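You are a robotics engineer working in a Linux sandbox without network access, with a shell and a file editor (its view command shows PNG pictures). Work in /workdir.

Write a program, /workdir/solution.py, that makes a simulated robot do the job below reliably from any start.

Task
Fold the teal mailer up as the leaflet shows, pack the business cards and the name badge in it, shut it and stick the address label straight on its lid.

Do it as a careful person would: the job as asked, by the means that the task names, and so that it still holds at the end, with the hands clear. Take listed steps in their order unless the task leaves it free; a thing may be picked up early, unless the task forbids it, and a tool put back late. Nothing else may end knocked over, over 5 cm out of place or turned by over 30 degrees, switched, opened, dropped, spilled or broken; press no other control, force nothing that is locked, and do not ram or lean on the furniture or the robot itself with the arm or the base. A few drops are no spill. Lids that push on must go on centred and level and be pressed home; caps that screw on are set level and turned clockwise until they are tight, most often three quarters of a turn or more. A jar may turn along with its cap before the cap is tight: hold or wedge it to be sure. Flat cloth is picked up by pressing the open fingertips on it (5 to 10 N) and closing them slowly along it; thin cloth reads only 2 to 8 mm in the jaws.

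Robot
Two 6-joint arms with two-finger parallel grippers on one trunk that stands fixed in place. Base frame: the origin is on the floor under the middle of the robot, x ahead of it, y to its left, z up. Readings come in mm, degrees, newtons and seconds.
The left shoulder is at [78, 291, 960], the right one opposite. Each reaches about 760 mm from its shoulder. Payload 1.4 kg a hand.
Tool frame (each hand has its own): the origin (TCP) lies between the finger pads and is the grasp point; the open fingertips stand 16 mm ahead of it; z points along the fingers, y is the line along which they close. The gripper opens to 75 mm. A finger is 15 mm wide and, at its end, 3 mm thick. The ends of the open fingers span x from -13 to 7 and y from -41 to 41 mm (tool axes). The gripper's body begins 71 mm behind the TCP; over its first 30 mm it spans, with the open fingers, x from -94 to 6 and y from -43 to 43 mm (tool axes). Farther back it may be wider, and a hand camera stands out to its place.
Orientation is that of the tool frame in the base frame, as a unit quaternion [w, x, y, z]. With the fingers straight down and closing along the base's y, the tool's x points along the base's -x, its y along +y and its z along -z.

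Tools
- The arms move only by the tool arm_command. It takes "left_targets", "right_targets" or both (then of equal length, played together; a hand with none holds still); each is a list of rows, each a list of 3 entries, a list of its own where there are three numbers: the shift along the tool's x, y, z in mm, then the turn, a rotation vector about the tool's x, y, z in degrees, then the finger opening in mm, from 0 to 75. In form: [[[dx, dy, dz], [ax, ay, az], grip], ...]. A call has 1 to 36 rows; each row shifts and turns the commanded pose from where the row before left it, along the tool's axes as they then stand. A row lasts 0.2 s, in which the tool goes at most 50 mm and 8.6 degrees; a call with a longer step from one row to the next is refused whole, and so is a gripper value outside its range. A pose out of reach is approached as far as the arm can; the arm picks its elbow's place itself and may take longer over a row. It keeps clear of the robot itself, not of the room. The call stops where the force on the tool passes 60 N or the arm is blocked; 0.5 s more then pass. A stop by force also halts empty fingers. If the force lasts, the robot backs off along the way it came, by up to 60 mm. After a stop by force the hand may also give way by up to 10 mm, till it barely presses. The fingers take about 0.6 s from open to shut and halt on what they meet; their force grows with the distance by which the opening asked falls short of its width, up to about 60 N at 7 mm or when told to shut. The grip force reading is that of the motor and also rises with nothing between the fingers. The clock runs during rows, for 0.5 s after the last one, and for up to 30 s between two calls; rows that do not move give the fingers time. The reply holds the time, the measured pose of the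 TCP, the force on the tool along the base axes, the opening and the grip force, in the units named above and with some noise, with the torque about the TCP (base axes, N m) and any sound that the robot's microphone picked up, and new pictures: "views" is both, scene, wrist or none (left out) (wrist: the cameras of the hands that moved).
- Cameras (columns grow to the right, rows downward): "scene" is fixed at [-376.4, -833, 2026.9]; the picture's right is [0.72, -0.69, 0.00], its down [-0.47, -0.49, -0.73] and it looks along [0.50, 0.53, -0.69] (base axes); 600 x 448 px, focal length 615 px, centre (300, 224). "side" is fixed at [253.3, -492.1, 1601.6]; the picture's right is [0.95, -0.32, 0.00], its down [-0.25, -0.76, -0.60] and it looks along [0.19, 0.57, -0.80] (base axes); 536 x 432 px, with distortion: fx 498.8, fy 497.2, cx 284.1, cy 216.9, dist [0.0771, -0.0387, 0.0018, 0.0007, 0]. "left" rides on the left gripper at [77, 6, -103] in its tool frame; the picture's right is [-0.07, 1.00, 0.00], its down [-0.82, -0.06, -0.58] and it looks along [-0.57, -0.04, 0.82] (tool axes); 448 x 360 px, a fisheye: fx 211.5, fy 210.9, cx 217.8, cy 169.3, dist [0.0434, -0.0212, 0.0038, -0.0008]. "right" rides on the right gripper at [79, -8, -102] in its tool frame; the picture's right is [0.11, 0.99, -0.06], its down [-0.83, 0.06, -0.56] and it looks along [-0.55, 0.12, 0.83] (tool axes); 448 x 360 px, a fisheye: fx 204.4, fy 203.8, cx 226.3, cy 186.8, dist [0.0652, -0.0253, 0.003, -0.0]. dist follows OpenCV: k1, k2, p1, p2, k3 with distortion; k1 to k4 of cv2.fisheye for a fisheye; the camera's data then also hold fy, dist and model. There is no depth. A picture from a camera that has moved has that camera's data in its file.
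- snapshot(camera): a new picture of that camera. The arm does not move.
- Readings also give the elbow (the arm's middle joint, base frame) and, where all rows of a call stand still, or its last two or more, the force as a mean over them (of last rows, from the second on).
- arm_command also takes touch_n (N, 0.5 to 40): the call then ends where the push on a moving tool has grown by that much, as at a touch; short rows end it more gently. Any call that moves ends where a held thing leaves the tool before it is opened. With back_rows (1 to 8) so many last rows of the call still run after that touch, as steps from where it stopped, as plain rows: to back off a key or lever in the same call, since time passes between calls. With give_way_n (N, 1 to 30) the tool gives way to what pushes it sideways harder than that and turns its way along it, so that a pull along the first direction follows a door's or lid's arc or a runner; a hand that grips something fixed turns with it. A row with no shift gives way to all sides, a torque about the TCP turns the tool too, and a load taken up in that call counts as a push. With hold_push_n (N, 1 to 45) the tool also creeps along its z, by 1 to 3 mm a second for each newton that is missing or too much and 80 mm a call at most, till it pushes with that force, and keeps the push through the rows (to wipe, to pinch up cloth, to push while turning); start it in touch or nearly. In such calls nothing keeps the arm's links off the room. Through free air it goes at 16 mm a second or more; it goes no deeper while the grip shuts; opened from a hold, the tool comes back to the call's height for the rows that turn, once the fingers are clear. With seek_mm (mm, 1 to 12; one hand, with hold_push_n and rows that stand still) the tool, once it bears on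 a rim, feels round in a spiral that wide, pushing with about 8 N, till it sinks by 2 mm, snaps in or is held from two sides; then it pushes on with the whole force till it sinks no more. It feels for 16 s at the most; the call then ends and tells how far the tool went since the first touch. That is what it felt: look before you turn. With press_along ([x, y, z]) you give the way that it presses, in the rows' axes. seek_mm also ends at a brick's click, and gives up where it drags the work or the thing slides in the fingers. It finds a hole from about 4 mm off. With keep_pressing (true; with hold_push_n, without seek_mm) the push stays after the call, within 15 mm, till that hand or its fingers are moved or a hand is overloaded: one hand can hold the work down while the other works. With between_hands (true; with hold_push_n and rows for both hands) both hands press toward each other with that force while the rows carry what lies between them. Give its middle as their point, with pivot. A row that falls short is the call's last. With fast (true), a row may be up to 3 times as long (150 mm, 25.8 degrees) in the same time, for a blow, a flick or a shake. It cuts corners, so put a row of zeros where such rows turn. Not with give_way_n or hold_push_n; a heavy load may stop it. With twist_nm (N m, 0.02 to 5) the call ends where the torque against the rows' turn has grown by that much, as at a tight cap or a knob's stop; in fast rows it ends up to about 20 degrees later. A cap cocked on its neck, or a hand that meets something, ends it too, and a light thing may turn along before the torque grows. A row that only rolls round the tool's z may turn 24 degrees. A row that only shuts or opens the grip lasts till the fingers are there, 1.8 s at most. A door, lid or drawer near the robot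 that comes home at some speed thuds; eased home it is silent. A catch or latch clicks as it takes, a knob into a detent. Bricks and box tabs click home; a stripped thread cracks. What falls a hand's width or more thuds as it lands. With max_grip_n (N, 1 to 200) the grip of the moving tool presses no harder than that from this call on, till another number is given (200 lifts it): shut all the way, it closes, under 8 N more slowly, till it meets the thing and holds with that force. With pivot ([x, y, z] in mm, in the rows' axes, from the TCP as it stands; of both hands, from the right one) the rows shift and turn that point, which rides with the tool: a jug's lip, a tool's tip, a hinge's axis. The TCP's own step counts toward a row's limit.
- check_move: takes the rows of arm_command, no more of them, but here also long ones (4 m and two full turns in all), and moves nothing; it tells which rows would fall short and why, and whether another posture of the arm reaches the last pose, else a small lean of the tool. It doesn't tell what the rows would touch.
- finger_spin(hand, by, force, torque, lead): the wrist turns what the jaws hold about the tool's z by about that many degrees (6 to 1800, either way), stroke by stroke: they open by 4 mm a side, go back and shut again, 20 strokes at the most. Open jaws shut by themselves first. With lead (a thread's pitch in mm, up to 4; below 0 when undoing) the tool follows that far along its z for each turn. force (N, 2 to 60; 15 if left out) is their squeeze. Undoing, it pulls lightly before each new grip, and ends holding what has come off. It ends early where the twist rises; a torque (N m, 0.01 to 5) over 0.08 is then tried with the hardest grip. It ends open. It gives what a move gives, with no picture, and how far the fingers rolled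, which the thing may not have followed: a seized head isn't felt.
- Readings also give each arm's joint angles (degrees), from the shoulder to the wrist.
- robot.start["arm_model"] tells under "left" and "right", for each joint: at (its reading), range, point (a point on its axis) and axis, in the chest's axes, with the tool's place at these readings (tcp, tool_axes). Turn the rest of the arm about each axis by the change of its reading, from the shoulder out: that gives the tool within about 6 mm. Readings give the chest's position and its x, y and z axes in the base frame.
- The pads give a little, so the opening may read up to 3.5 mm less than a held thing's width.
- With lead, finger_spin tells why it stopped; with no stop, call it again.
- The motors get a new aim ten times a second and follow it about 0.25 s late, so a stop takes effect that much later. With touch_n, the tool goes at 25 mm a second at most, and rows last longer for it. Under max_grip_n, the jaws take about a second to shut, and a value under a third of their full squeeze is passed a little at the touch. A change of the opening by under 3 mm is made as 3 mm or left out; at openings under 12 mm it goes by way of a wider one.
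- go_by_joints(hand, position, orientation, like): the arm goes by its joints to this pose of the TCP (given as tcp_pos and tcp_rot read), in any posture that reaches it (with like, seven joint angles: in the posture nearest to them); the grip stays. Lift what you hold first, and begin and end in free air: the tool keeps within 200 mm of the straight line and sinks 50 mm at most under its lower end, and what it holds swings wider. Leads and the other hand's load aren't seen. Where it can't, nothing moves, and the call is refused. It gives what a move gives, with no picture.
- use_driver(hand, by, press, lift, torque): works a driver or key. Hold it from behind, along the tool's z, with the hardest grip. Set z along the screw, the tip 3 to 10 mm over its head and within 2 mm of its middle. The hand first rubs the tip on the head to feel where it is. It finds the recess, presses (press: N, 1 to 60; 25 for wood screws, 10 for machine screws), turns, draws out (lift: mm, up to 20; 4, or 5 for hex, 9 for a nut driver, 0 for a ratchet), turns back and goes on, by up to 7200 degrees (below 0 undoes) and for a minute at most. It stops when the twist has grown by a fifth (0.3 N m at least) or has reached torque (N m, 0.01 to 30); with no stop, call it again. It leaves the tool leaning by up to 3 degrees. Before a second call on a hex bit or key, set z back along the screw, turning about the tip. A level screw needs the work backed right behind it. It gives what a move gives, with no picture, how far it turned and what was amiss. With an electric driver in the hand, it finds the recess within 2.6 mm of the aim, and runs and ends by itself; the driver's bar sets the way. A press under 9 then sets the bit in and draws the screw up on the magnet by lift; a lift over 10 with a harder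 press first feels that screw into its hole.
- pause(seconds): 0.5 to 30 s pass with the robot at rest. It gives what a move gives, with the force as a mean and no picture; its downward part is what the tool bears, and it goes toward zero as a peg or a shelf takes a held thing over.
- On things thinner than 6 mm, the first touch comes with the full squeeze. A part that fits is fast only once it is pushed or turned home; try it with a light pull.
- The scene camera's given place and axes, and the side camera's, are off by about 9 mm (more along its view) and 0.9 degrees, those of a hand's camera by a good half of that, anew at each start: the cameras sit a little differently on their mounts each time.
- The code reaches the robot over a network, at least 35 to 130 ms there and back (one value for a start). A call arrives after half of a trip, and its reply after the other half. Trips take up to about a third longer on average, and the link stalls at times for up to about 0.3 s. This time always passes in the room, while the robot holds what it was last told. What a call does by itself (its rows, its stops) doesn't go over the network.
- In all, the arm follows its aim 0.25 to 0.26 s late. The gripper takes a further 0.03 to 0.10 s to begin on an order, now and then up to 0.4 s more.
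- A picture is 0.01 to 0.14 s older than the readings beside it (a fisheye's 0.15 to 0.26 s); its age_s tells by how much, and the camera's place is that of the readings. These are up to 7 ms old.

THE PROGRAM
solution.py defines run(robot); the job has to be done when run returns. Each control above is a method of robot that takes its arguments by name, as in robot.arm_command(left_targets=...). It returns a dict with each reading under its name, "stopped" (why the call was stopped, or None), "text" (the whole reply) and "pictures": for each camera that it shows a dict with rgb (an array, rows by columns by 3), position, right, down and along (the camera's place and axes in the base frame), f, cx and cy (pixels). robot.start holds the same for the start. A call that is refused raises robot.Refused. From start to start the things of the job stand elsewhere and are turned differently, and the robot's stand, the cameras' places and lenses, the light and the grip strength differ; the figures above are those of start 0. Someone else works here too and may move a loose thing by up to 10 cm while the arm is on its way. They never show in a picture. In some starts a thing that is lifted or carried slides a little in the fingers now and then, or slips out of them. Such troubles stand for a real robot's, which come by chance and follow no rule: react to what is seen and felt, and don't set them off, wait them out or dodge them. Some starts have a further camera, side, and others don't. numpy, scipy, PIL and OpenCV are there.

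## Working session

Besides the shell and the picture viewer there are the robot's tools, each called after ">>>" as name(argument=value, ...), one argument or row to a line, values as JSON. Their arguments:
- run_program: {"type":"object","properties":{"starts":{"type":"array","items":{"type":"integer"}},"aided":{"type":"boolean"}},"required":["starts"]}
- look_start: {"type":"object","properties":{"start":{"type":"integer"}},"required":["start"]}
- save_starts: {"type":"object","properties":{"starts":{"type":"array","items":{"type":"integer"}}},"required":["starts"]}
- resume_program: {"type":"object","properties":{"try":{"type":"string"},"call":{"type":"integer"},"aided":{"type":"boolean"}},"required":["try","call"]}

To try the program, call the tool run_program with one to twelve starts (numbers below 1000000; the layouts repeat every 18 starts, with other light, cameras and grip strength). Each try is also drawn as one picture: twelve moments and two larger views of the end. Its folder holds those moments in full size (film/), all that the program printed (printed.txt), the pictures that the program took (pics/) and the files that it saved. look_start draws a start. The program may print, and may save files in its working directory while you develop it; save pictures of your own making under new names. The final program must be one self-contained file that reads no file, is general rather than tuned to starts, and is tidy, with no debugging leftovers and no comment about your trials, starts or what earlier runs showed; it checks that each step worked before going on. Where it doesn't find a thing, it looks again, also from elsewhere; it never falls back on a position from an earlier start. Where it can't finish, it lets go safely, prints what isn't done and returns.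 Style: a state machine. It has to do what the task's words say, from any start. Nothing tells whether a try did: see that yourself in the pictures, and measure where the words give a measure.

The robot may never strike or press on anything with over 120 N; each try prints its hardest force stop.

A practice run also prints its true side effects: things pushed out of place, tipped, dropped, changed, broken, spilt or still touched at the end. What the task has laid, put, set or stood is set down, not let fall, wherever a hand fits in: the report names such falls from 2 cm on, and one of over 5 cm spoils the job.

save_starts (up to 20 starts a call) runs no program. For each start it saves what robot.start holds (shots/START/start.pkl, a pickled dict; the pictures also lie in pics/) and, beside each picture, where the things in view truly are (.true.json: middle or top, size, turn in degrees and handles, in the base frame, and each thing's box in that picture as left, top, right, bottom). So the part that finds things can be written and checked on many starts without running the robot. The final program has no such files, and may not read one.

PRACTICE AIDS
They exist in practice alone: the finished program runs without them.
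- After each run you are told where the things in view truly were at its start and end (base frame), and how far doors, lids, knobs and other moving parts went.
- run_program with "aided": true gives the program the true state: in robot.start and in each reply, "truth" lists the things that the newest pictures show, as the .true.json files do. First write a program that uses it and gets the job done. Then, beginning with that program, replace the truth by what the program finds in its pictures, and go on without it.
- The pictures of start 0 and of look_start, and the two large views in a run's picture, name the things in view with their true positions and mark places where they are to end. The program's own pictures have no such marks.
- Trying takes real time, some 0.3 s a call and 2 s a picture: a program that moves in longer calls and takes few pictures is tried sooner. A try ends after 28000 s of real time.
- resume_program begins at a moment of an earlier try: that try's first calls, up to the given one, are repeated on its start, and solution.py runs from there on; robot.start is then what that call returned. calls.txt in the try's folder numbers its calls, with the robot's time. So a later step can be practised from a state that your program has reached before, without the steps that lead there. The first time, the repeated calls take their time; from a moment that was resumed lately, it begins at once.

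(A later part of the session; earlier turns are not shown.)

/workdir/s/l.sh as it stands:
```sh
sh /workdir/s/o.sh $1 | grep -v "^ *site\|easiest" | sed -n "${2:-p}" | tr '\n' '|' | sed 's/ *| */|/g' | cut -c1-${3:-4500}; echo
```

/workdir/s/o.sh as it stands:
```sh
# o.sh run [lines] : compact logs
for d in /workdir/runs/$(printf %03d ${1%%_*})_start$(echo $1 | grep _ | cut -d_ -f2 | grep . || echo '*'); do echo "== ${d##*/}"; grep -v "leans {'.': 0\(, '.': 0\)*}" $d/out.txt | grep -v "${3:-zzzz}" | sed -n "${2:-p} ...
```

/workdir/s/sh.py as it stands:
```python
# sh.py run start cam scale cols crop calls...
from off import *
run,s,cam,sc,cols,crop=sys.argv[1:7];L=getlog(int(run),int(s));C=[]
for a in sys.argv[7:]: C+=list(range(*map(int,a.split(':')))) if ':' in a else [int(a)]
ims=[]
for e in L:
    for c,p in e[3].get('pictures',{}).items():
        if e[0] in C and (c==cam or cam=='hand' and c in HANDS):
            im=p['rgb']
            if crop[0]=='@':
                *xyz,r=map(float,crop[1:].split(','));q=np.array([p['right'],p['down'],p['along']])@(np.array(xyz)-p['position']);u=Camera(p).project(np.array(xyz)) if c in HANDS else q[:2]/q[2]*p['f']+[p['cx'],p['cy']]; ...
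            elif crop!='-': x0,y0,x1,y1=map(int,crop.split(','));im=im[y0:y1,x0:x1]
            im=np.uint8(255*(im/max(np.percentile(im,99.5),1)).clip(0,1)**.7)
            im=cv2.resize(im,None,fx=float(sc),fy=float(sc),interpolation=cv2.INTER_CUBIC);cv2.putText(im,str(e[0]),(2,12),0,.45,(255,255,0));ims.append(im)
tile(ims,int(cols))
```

```bash
cd /workdir/s && for r in 93 94; do sh l.sh ${r}_5 | sed 's/ [lr][ti]=[0-9]*//g'; done
```

```text
== 093_start5|#480 t1208 shut|.485 r e0,1,0 w0.0 M1,1/1/0|.488 r e0,2,-1 w0.0 M1,1/1/0|.491 r e-1,1,-2 w0.0 M1,1/1/0|.494 r e-1,2,0 w0.0 M1,1/1/0|.497 r e0,1,-3 w0.0 M1,1/1/0|.502 l e0,0,-1 w53.8 M1,1/1/0|.505 l e1,1,1 w53.8 M1,1/1/0|.508 l e-1,1,-1 w53.8 M0,-10/1/0 LID=12 fl=82|.511 l e0,6,4 w53.8 M0,-10/1/0 LID=6 fl=100|.514 l e3,15,16 w53.8 M2,3/1/0 LID=11 fl=114|.517 l e7,23,31 w42.9 M8,8/1/2 LID=12 fl=114|.520 l e10,33,47 w40.3 M8,8/1/2 LID=9 fl=114|.523 l e10,47,66 w44.8 M8,8/1/2 fl=114|.526 l e9,28,14 w47.7 M-187,-202/-59/81 fl=68|!#527 heard: thud, thud|.529 l e-2,2,-5 w52.8 M-515,-374/20/90|.532 l e-4,-5,-10 w61.8 M-515,-374/20/90|.535 l e-12,-15,-24 w61.8 M-515,-374/20/90|.539 l e-2,-2,-6 w61.8 M-515,-374/20/90|.542 l e0,1,-2 w61.8 M-515,-374/20/90|.545 r e-3,4,0 w0.0 M-515,-374/20/90|.548 r e-2,0,0 w0.0 M-515,-374/20/90|.551 r e-1,2,0 w0.0 M-515,-374/20/90|T 134,564,107/-77 fr=90 ba=89 LID=88 fl=92 lfe=90 lbe=90 lw=100 lo=90 rfe=90 rbe=90 rw=101 ro=90|M [ 81.7 -442.5 -3.1] ?1.00|T 134,564,107/-77|M [ -22.5 -505.6 -11.6] ?1.00 LID=95|!#560 left hand out of reach, approached as far as the arm can: row 2 (row 2: the arm would meet the robot's body; s|shut: a pose was out of reach|#560 t1296 shut|#560 t1296 real 89 cpu 17|

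== 094_start5|#497 t1269 shut|.503 r e0,-2,-4 w0.0 M2,1/0/0|.506 r e-2,1,0 w0.0 M2,1/0/0|.509 r e0,1,-3 w0.0 M2,1/0/0|.512 r e-2,1,1 w0.0 M2,1/0/0|.515 r e-1,1,-2 w0.0 M2,1/0/0|.518 l e-1,0,0 w74.6 M2,1/0/0|.521 l e-1,0,1 w74.6 M2,1/0/0|.524 l e-2,0,-2 w74.6 M2,1/0/0 LID=72 fl=64|.527 l e-1,1,1 w74.6 M2,3/0/0 LID=82 fl=72|.530 l e1,4,4 w74.9 M1,8/-3/0 LID=81 fl=87|.533 l e1,8,9 w72.0 M1,9/-3/0 LID=81 fl=86|.536 l e1,10,10 w59.8 M1,10/-3/0 LID=73 fl=70|.539 l e0,4,3 w46.1 M1,10/-4/3 LID=75 fl=69|.542 l e-3,-3,-6 w41.0 M-1,10/-6/0 LID=80 fl=66|.545 l e-4,-5,-6 w44.2 M-1,10/-6/0 LID=84 fl=66|.548 l e-4,-3,-4 w48.0 M-1,10/-6/0 LID=83 fl=66|.551 l e-2,2,-1 w53.1 M-1,10/-6/0 LID=85 fl=63|.554 l e0,6,4 w62.1 M-1,7/-6/0 LID=87 fl=60|.557 l e1,5,2 w62.1 M-1,7/-6/0 LID=87|.561 l e1,6,3 w62.1 M-1,7/-6/0 LID=87|.564 l e0,-1,-2 w62.1 M0,0/-6/0 LID=55 fl=54|.567 r e-2,3,0 w0.0 M0,0/-6/0 LID=55 fl=54|.570 r e-3,1,1 w0.0 M0,0/-6/0 LID=55 fl=54|.573 r e-2,1,0 w0.0 M0,0/-6/0 LID=55 fl=54|T 447,10,756/-108 fr=91 ba=91 LID=55 fl=54 lfe=90 lbe=90 lw=103 lo=90 rfe=90 rbe=90 rw=103 ro=90|M [-11.2 7.1 0.2] ?0.02 fr=100 ba=77 LID=68|#577 t1334 shut|#577 t1334 real 84 cpu 2|
```

```bash
cd /workdir/s && python3 ct.py 92 5 500:520 4 | sed 's/R\[.*//'; python3 ct.py 93 5 503:518 3 | sed 's/R\[.*//';  python3 ct.py 94 5 520:542 3 | sed 's/R\[.*//'; python3 sh.py 92 5 left 1.2 3 90,20,370,270 506 509 518
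```

```text
503 L[,18,48,222] 
506 L[,20,51,187] tip-fl3 
509 L[,20,68,172] tip-LID0 tip-fl0 
512 L[,20,68,172] tip-LID0 tip-fl0 
515 L[,20,68,172] tip-LID0 tip-fl0 
518 L[,18,44,172] tip-LID0 tip-fl0 
505 L[,20,46,201] tip-fl1 
508 L[,19,12,177] tip-fl1 
511 L[,20,-10,145] tip-fl1 
514 L[,21,-16,132] tip-fl0 
517 L[,18,-7,133] tip-fl-3 
521 L[,18,-46,129] tip-fl1 
524 L[,16,-53,81] tip-fl0 
527 L[,17,-48,55] tip-fl0 
530 L[,21,-35,52] tip-fl-3 
533 L[,21,-31,78] tip-fr1 tip-fl-2 
536 L[,22,-26,107] tip-LID1 tip-fl-1 
539 L[,22,-27,100] tip-LID-2 tip-fl-2 
```

View /workdir/w/a.png

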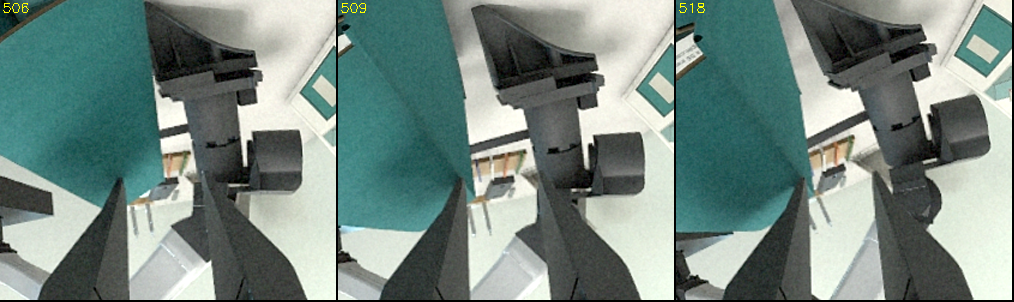

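```bash
cd /workdir/s && sh l.sh 82_5 '/shut/,/label/p' | sed 's/ [lr][tiw]=[0-9]*//g' | cut -c1-1300; sh l.sh 80_5 '/shut/,/^ *T/p' | sed 's/ [lr][tiw]=[0-9]*//g' | cut -c1-700;  awk '/^def shut_script/,/^def press_steps/' ../runs/080_start5/solution.py | grep -A2 "stages = "; awk '/^def shut_script/,/^def press_steps/' ../runs/082_start5/solution.py | grep -A1 "stages = "
```

```text
#517 t1093 shut|leans {'l': 0, 'r': -18}|.525 l e1,-2,0 w0.0 M0,0/0/0|.529 l e-1,-3,1 w0.0 M0,-2/1/0|.533 l e-2,-3,-1 w0.0 M0,-2/1/0|.540 r e-1,1,-1 w45.4 M0,-2/1/0|.544 r e-4,3,9 w41.6 M-2,-1/1/0 LID=5 fl=107|.548 r e-6,2,7 w37.8 M-3,-1/1/0 LID=15 fl=114|.552 r e-4,0,2 w41.0 M-4,2/1/0 LID=58 fl=113|.556 r e-4,1,0 w48.6 M-4,3/1/0 LID=80 fl=101|.560 r e-4,4,1 w53.1 M-5,4/2/0 LID=85 fl=94|.564 r e-2,6,0 w61.8 M-4,-6/3/0 LID=92 fl=88|.569 r e-2,-1,-3 w62.1 M-5,-13/5/0 LID=92 fl=88|.573 l e-1,-3,-2 w0.0 M-5,-13/5/0 LID=92 fl=88|.577 l e0,-1,0 w0.0 M-5,-13/5/0 LID=92 fl=88|T 414,-2,757/-75 fr=89 ba=91 LID=92 fl=88 lfe=90 lbe=90 lo=90 rfe=90 rbe=90 ro=90|#581 t1154 shut|#581 t1154 stick_label|

#517 t1093 shut|leans {'r': -18, 'l': 0}|.522 l e0,-1,1 w0.0 M0,0/0/0|.524 l e-2,-3,-2 w0.0 M0,-3/1/0|.529 r e-1,2,-1 w45.4 M0,-3/1/0|.531 r e-8,6,13 w38.4 M-5,-3/1/0 LID=11 fl=114|.533 r e-10,5,12 w40.6 M-10,3/2/0 LID=51 fl=114|.535 r e-9,5,8 w44.2 M-10,4/3/0 LID=67 fl=114|.537 r e-7,8,6 w56.3 M-8,1/3/0 LID=86|.539 r e-7,6,4 w56.3 M-8,1/3/0 LID=87 fl=57|.542 r e-3,0,-3 w56.0 M-6,-7/6/0 LID=55 fl=57|.544 l e0,-2,0 w0.0 M-6,-7/6/0 LID=55 fl=57|T 419,0,756/-74 LID=55 fl=57|#548 t1149 shut|.551 l e-1,-1,0 w0.0 M0,0/0/0|.553 l e-1,-3,-1 w0.0 M0,-3/1/0|.557 r e-1,0,-2 w74.9 M0,-3/1/0 fl=60|.559 r e1,-1,-2 w44.5 M-4,11/7/0 LID=76 fl=92|.561 r e-5,6,5 w56.6 M-4,6/8/0 LID=87 fl=63|.563 r e-5,5,3 w56

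    stages = [stage for stage in ((2, 112, 5, 42), (20, 115, 15, 38, 0.5), (45, 115, 25, 39, 1.2), (58, 115, 30, 41, 1.6)) if stage[0] > lid - 8]
    stages.append((70, 115, 32, 44, 1.6))
    return [Step(other, [behind(150, 30, 50), behind(35, 14, 12), behind(35, 0, 12, 0.3)], True),
    stages = [(2, 112, 38, 5, 42), (20, 115, 38, 15, 38), (45, 115, 38, 25, 39), (58, 115, 38, 30, 41),
              (70, 114, 33, 26, 44), (76, 110, 24, 15, 48), (83, 102, 11, 6, 53)][np.searchsorted((12, 35), start):]
```

```bash
cd /workdir/s && wc -l *.py && cat 70_moves.py
```

```text
   139 10_head.py
   110 20_arm.py
   131 30_mailer.py
   293 40_vision.py
   101 42_things.py
    57 45_calib.py
    51 50_bench.py
    41 52_map.py
   284 60_motion.py
   164 65_eyes.py
   273 70_moves.py
    71 72_handling.py
    89 74_worker.py
   112 76_shove.py
   420 80_job.py
     7 a.py
    25 chk.py
    24 ct.py
   117 dev.py
    25 dry.py
     8 ed.py
    14 gp.py
    12 mkdata.py
    47 mock.py
    47 off.py
    25 offd.py
    15 sh.py
    13 tk.py
    10 tr.py
     7 tv.py
     9 und.py
     9 x.py
  2750 total
# ------------------------------------------------------------------- moves in the mailer's frame

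Step = namedtuple('Step', 'hand ways routed width rest folds firm', defaults=(False, None, 0, {}, False))
Step.__doc__ = """Part of a script. routed: the first waypoint is reached on a planned way. width: the
opening that has to be read after it. rest: seconds to wait then. folds: the creases' new angles.
firm: the hand pushes on till it has really reached the last waypoint."""
ONE_WALL, DOUBLE_WALL = (0.4, 5.0), (3.0, 16.0)
SPRING = 0.6            # the part of a bend that stays in a crease
FIRST_PEAK = 118        # as far as a wrist can twist the front wall
SET_TIME = 12           # how long a crease is held overbent


def tip(x, y, z, along, camera=(0, -1, 0)):
    """A fingertip pose, by its place, the way the fingers point and the side the camera is on."""
    return shift(x, y, z) @ facing(along, camera)


def down(newtons):
    return 0, 0, -newtons


def leaning(hand, x, y, z, lean):
    """A pose with the jaws closing along y and the hand leaning out to its own side."""
    return tip(x, y, z, (-SIDE[hand] * lean, 0, -1), (SIDE[hand], 0, 0))


def hold_down(hand, x, y, opening, force, tilt=0.0):
    """Steps that press the card to the bench, and that leave it; with a tilt the hand leans to the front."""
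    high, low, on = (shift(SIDE[hand] * x, y, z) @ turn(X, tilt) @ leaning(hand, 0, 0, 0, 0.8) for z in (70, 9, 1))
    return ([Step(hand, [Way(high, opening), Way(low, opening, speed=20), Way(on, opening), Way(on, opening, force)], True)],
            [Step(hand, [Way(on, opening), Way(high, opening, speed=20)])])


def pinch(hand, pose, opening=34, distance=60):
    return [Step(hand, [Way(pose @ shift(0, 0, -distance), opening), Way(pose, opening)] + [Way(pose)] * 4, True, ONE_WALL)]


def unpinch(hand, pose, opening=26, distance=60):
    return [Step(hand, [Way(pose)] + [Way(pose, opening)] * 3 + [Way(pose @ shift(0, 0, -distance), opening, speed=18)])]


def on_front_wall(hand, angle):
    return shift(0, -HALF_DEPTH, 0) @ turn(X, 90 - angle) @ leaning(hand, SIDE[hand] * 52, 0, 32, 0.75)


def carry_script(hand, mailer, move):
    """Takes the mailer by its front wall and sets it down so much farther on."""
    hold, raised = on_front_wall(hand, mailer['front']), shift(0, 0, 5)
    return pinch(hand, hold) + [Step(hand, [Way(raised @ hold), Way(raised @ move @ hold)], width=ONE_WALL)] + unpinch(hand, move @ hold)


def first_fold_script(hand, mailer, tilt):
    """One open finger's flat lifts the jutting edge of the front wall; then the jaws shut on it and twist it on."""
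    def at(angle, opening=0.0, push=0.0, out=0.0, above=0.0):
        edge = place(shift(SIDE[hand] * 36, -HALF_DEPTH - out, above) @ turn(X, -angle) @ shift(0, -WALL, 0))
        depth = np.interp(angle, (62, 78), (min(WIDE_OPEN * sin(tilt) - 4, 25), 24))
        slope = np.interp(angle + 2 * above, (0, 78, 180), (tilt, 12, -90))
        return Way(shift(*edge) @ turn(X, slope) @ leaning(hand, 0, opening / 2, -depth, 0.35), opening, (0, push, 0), 12 if out else 6)

    hold, leave = hold_down(OTHER[hand], 0, 40, 52, (0, -2.5, -22))
    start, rest = np.clip(mailer['front'], 0, 60), 66
    lift = [at(a, np.interp(a, (20, 78), (WIDE_OPEN, 20)), np.interp(a, (12, 45, 78), (6, 3.5, 2.3))) for a in np.linspace(start, 78, 8)]
    return (hold + [Step(hand, [at(start, lift[0].grip, 0, 7, above) for above in (42, 20, 0)] + lift[:1] + lift
                         + [at(78, 10, 2)] * 2 + [at(78)] * 3, True, ONE_WALL)]
            + leave + [Step(OTHER[hand], [Way(leaning(OTHER[hand], -SIDE[hand] * 120, 0, 110, 0.8), 44, speed=24)]),
                       Step(hand, [at(angle) for angle in np.linspace(78, FIRST_PEAK, 5)], width=ONE_WALL, rest=SET_TIME),
                       Step(hand, [at(angle) for angle in np.linspace(FIRST_PEAK, 78, 4)], folds={'front': rest})] + unpinch(hand, at(78).pose))


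def front_script(hand, mailer, peak):
    """A fingertip bends the front wall over, while the other hand holds the blank in line with it."""
    def at(angle, above=0.0):
        wall = shift(SIDE[hand] * 26, -HALF_DEPTH, above) @ turn(X, -angle)
        return Way(tip(*place(wall @ shift(0, -42, -4)), (-SIDE[hand] * 0.55, 0.3, -1), (SIDE[hand], 0, 0)), 0,
                   np.interp(angle, (75, 118, 150), (0, 2.6, 3.2)) * wall[:3, 2], 10)

    hold, leave = hold_down(OTHER[hand], 0, 75, 60, (0, -1.5, -22))
    start = mailer['front'] - 28
    return hold + [Step(hand, [at(start, 55)] + [at(a) for a in np.linspace(start, peak, 10)], True, rest=SET_TIME, firm=True),
                   Step(hand, [at(a) for a in np.linspace(peak, 58, 6)] + [at(58, 50)], folds={'front': SPRING * peak})] + leave


def under_flap(hand, angle, x=60, above=0.0, radius=188):
    s, ahead = SIDE[hand], np.interp(angle, (60, 90), (0.45, 0.1))
    return tip(s * x, HALF_DEPTH + radius * cos(angle) + 8 * sin(min(angle, 90)), radius * sin(angle) - 20 * max(cos(angle), 0) + above,
               (-s * 0.7, ahead, -np.interp(angle, (8, 20, 28, 52), (0.6, 0.15, 0.25, 0.6))), (-s * ahead, -0.7, 0))


def lift_lid_script(hand, mailer):
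    """The other hand tips the blank up by its front wall, so that this one gets under the flap and raises the lid."""
    other, s = OTHER[hand], SIDE[hand]
    wall = on_front_wall(other, mailer['front'])
    tipped = shift(-s * 220, 0, 3) @ turn(Y, -s * 8.5) @ shift(s * 220, 0, 0) @ wall
    hold, leave = hold_down(other, 30, 8, 0, (0, 1, -15), 16)
    return (pinch(other, wall)
            + [Step(hand, [Way(under_flap(hand, 8, 122, 70)), Way(under_flap(hand, 8, 122, -3))], True),
               Step(other, [Way(tipped, speed=9)], width=ONE_WALL),
               Step(hand, [Way(under_flap(hand, 8, 60, -3)), Way(under_flap(hand, 13, 54), speed=9)]),
               Step(other, [Way(wall, speed=9)])]
            + unpinch(other, wall) + hold
            + [Step(hand, [Way(under_flap(hand, a, 54), speed=16) for a in (20, 28, 40, 52, 70, 86, 102)], rest=SET_TIME),
               Step(hand, [Way(under_flap(hand, a), speed=20) for a in (80, 60, 38)] + [Way(under_flap(hand, 38, 135))], folds={'back': 46})]
            + leave)


def back_script(hand, mailer, peak=None):
    """A fingertip tips the lid forward; with a peak it then slides down to the back wall and bends that over."""
    def at(angle, radius=188, push=0.0, x=60):
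        return Way(under_flap(hand, angle, x, 0, radius), 0, (0, -min(push, 0.8), -push), 20 - 2 * push)

    hold, leave = hold_down(OTHER[hand], 192, 0, 60, down(14))
    start = mailer['back'] + 0.7 * mailer['lid'] - 12
    tipping = [at(start, x=135)] + [at(a) for a in np.linspace(start, 104, 7)]
    away = [at(80), at(65), at(65, x=135)]
    if peak is None:
        return hold + [Step(hand, tipping + away, True, folds={'back': 88})] + leave
    bending = [at(120, 188, 0.4), at(136, 188, 0.6), at(137, 125, 1.2), at(141, 88, 2.4), at(peak, 76, 4)]
    return hold + [Step(hand, tipping + bending, True, rest=SET_TIME, firm=True),
                   Step(hand, [at(138, 85, 1.2), at(120, 110, 0.4), at(100, 150)] + away, folds={'back': SPRING * peak, 'lid': 5, 'front': 74})] + leave


# By the ear's angle: how the fingers point inward and backward, their roll, and the fingertip's height.
EAR_SWEEP = {'front': np.array([(60, 0.8, 0.75, 0, 12), (132, 0.8, 0.35, 0, 12)]),
             'back': np.array([(30, 0.9, 0.1, 0, 12), (60, 0.9, 0.75, 0, 13), (82, 0.95, 1.3, 18, 15), (105, 0.95, 1.3, 18, 15),
                               (135, 0.45, 1.15, 0, 12)])}


def ear_steps(hand, end, start, peak):
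    """A fingertip sweeps an ear round its crease, low down where the card is stiffest."""
    s, k = SIDE[hand], {'front': -1, 'back': 1}[end]

    def at(angle, out=0.0, above=0.0):
        inward, backward, roll, z = (np.interp(angle, EAR_SWEEP[end][:, 0], column) for column in EAR_SWEEP[end].T[1:])
        radius = np.interp(angle, (100, 132), (38, 42))
        return Way(tip(s * (98.4 + radius * cos(angle) + out), k * (HALF_DEPTH - radius * sin(angle)), z + above, (-s * inward, backward, -1))
                   @ turn(Z, s * roll), speed=10)

    first = start - 36
    return [Step(hand, [at(first, 60, 22), at(first, 35)] + [at(a) for a in np.linspace(first, peak, 8)], True, rest=SET_TIME),
            Step(hand, [at(a) for a in np.linspace(peak, 55, 4)] + [at(55, 60, 22)], folds={f'{hand} {end} ear': 90})]


def ears_script(hand, mailer, peaks):
    other = OTHER[hand]
    wall, upright = on_front_wall(other, mailer['front']), on_front_wall(other, 88)
    steps = pinch(other, wall) + [Step(other, [Way(upright, force=down(5))])]
    for end, peak in peaks.items():
        steps += ear_steps(hand, end, mailer[f'{hand} {end} ear'], peak)
    return steps + unpinch(other, wall)


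def astride_side(hand, x, z, lean):
    """A pose with the jaws closing across a side wall, leaning out by so many degrees."""
    return tip(SIDE[hand] * x, 0, z, (-SIDE[hand] * sin(lean), np.interp(lean, (45, 63), (0.84, 0.4)), -cos(lean)))


def side_script(hand, mailer):
    """Gets under a side panel, stands it up and rolls its inner half down over the ears."""
    other, s = OTHER[hand], SIDE[hand]
    wall, upright = on_front_wall(other, mailer['front']), on_front_wall(other, 89)

    def under(angle, out=0.0):
        return Way(astride_side(hand, 103 + out + radius * cos(angle), radius * sin(angle), np.interp(angle, (40, 75), (63, 50))))

    def fork(lean, opening, z, inward, downward):
        return [Way(astride_side(hand, 102 - opening / 2 * cos(lean), z + opening / 2 * sin(lean), lean), opening, (-s * inward, 0, -downward), 8)] * 3

    steps, start, radius = pinch(other, wall), 40, 95
    if mailer[f'{hand} outer'] < 35:
        edge, roll = (HALF_WIDTH, 19) if mailer[f'{other} outer'] > 45 else (220, 13)
        rolled = shift(-s * edge, 0, 0) @ turn(Y, -s * roll) @ shift(s * edge, 0, 0)
        steps += [Step(hand, [Way(astride_side(hand, 246, 64, 63))], True),
                  Step(other, [Way(upright), Way(rolled @ on_front_wall(other, 76), speed=7)], width=ONE_WALL),
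                  Step(hand, [under(start)])]
    else:
        start, radius = max(mailer[f'{hand} outer'] - 28, 20), 44
        steps += [Step(hand, [under(start, 45), under(start)], True)]
    return steps + [
        Step(other, [Way(upright, speed=6), Way(upright, force=down(9))], width=ONE_WALL),
        Step(hand, [under(a) for a in np.linspace(start, 90, 5)] + fork(50, 50, 45, 0.5, 0) + fork(25, 50, 45, 0.5, 0.8) + fork(5, 48, 40, 0.3, 1.3)
             + fork(0, 38, 28, 0.3, 1.3) + fork(0, 25, 29, 0, 0.6), folds={f'{hand} outer': 90, f'{hand} top': 87, f'{hand} inner': 93})
    ] + unpinch(other, upright) + [Step(other, [Way(leaning(other, -s * 170, -60, 120, 0.75), 26, speed=24)])]


def squeeze_step(hand, opening):
    pose = astride_side(hand, 98, 29, 2)
    return Step(hand, [Way(pose, opening, speed=8)] * 3 + [Way(pose)] * 5, width=DOUBLE_WALL)


def lever_steps(hand):
    """The jaws lean on the doubled side wall more and more, which shears its tabs into their slots."""
    return [Step(hand, [Way(astride_side(hand, 98 + 1.1 * lean, 29, -lean), 0, down(min(0.55 * lean, 15)), 8)])
            for lean in (13, 20, 26, 31, 35, 39, 43, 47)]


def leave_side(hand, opening):
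    return [Step(hand, [Way(astride_side(hand, 98, 34, 0), opening), Way(shift(0, -22, 0) @ astride_side(hand, 98, 90, 0), opening, speed=18)])]


def on_lid(hand, x, beyond, lean, lid=-3.0, twist=0.0):
    """A pinch on the raised lid, so far beyond the flap's crease."""
    crease = shift(SIDE[hand] * x, HALF_DEPTH + 1, WALL) @ turn(X, lid) @ shift(0, 0, LID_DEPTH)
    return crease @ turn(X, twist) @ leaning(hand, 0, 0, beyond, lean)


def wing_script(hand, mailer, peak):
    """One hand steadies the lid while the other's fingertip sweeps a wing round."""
    other, s = OTHER[hand], SIDE[hand]
    lid = mailer['back'] + mailer['lid'] - 90

    def at(angle, radius=36.0):
        heading = 17 + 0.4 * max(0, angle - 40)
        return Way(tip(s * (LID_HALF_WIDTH + radius * cos(angle)), 61 - radius * sin(angle), 120,
                       (-s * cos(heading), sin(heading), -0.4)), speed=10)

    first = mailer[f'{hand} wing'] - 45
    clear, hold = on_lid(other, 120, 36, 1.2, lid), on_lid(other, 55, -14, 1.2, lid)
    return [Step(other, [Way(clear, 45), Way(hold, 45)] + [Way(hold)] * 4 + [Way(on_lid(other, 55, -14, 1.2), force=down(3))], True, ONE_WALL),
            Step(hand, [Way(shift(s * 55, 0, 0) @ at(first, 42).pose), at(first, 42)] + [at(a) for a in np.linspace(first + 20, peak, 9)],
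                 True, rest=SET_TIME),
            Step(hand, [at(150), at(120, 42), at(85, 50), at(60, 90)], folds={f'{hand} wing': 97}),
            Step(other, [Way(hold)] + [Way(hold, 45)] * 3 + [Way(clear, 45, speed=18)])]


def flap_script(hand, mailer, peak):
    """One hand pinches the tuck flap and twists it forward, while the other holds the box."""
    def at(twist, lid=mailer['back'] + mailer['lid'] - 90):
        return on_lid(hand, 20, 18, 1.0, lid, twist)

    other, start, rest = OTHER[hand], mailer['flap'], SPRING * peak
    wall = on_front_wall(other, 90)
    bend = [Way(at(twist, np.interp(twist, (0, 60, 110), (-3, -14, -24))), 0, (0, 0.6, -2), 8) for twist in np.linspace(start, peak, 5)]
    return (pinch(other, wall) + [Step(other, [Way(wall, force=down(9))])] + pinch(hand, at(start), 45, 85)
            + [Step(hand, bend, width=ONE_WALL, rest=SET_TIME, folds={'flap': rest, 'lid': 0})]
            + unpinch(hand, at(rest, 0), 20, 75) + unpinch(other, wall))


# Stages of shutting: lid, flap, the finger's place on the flap, the hand's tilt, its opening, its push back and down.
FROM_UPRIGHT = [(20, 66, 42, 30, 54, 0, 1), (38, 77, 42, 30, 54, 0.8, 1.6), (46, 94, 41, 30, 52, 1.8, 1.8), (48, 115, 40, 30, 43, 2, 1.8)]
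FROM_AJAR = [(75, 58, 42, 40, 75, 0.6, 0.8), (87, 66, 42, 45, 75, 1.5, 0.8), (87, 88, 42, 45, 75, 3, 0), (75, 96, 42, 42, 72, 3, -0.5),
             (56, 102, 42, 35, 60, 3, 0), (50, 115, 40, 30, 46, 2.6, 0.8)]
TUCKING = [(58, 115, 38, 30, 41, 1.2, 1.8), (70, 114, 33, 26, 44, 0.9, 1.8), (76, 110, 24, 15, 48, 0.9, 1.8), (83, 102, 11, 6, 53, 0.9, 1.8)]


def shut_script(hand, mailer):
    """One finger bends the flap in and the other steers the lid down, while the other hand backs the box."""
    hinge = shift(-SIDE[hand] * 20, HALF_DEPTH, WALL)

    def by_flap(lid, flap, radius, tilt, opening, back=0.0, push=0.0, above=0.0):
        near = place(hinge @ turn(X, lid) @ shift(0, 0, LID_DEPTH) @ turn(X, flap) @ shift(0, 2, radius))
        return Way(shift(*near + above * UP) @ turn(X, tilt) @ leaning(hand, 0, opening / 2, 0, 0.3), opening, (0, back, -push), 7)

    def on_top(push, above=0.0):
        return Way(leaning(hand, place(hinge)[X], -36, WALL + above, 0.3), 62, down(push), 7 + above / 6)

    def behind(x, gap, z, push=0.0):
        return Way(tip(-s * x, HALF_DEPTH + 7 + gap, z, (s * 0.9, -0.1, -1)), 0, down(push))

    other, s, start = OTHER[hand], SIDE[hand], mailer['back'] + mailer['lid'] - 90
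    stages = (FROM_UPRIGHT[int(start > 12):] if start < 30 else FROM_AJAR) + TUCKING
    approach = [by_flap(start, mailer['flap'], *stages[0][2:5], above=above) for above in (35, 0)]
    return [Step(other, [behind(150, 30, 50), behind(25, 14, 10), behind(25, 2, 6), behind(25, 2, 0), behind(25, 2, 0, 6)], True),
            Step(hand, approach + [by_flap(*stage) for stage in stages], True),
            Step(hand, [on_top(3), on_top(8)], rest=SET_TIME),
            Step(hand, [on_top(0), on_top(0, 70)], folds={'lid': 88, 'flap': 92}),
            Step(other, [behind(25, 2, 0), behind(25, 14, 12), behind(150, 30, 50)])]


def press_steps(hand, x, y, push, z=WALL + 2):
    high, on = (leaning(hand, x, y, z + above, 0.6) for above in (40, 0))
    return [Step(hand, [Way(high), Way(on), Way(on, force=down(push)), Way(on), Way(high, speed=20)], True)]
```

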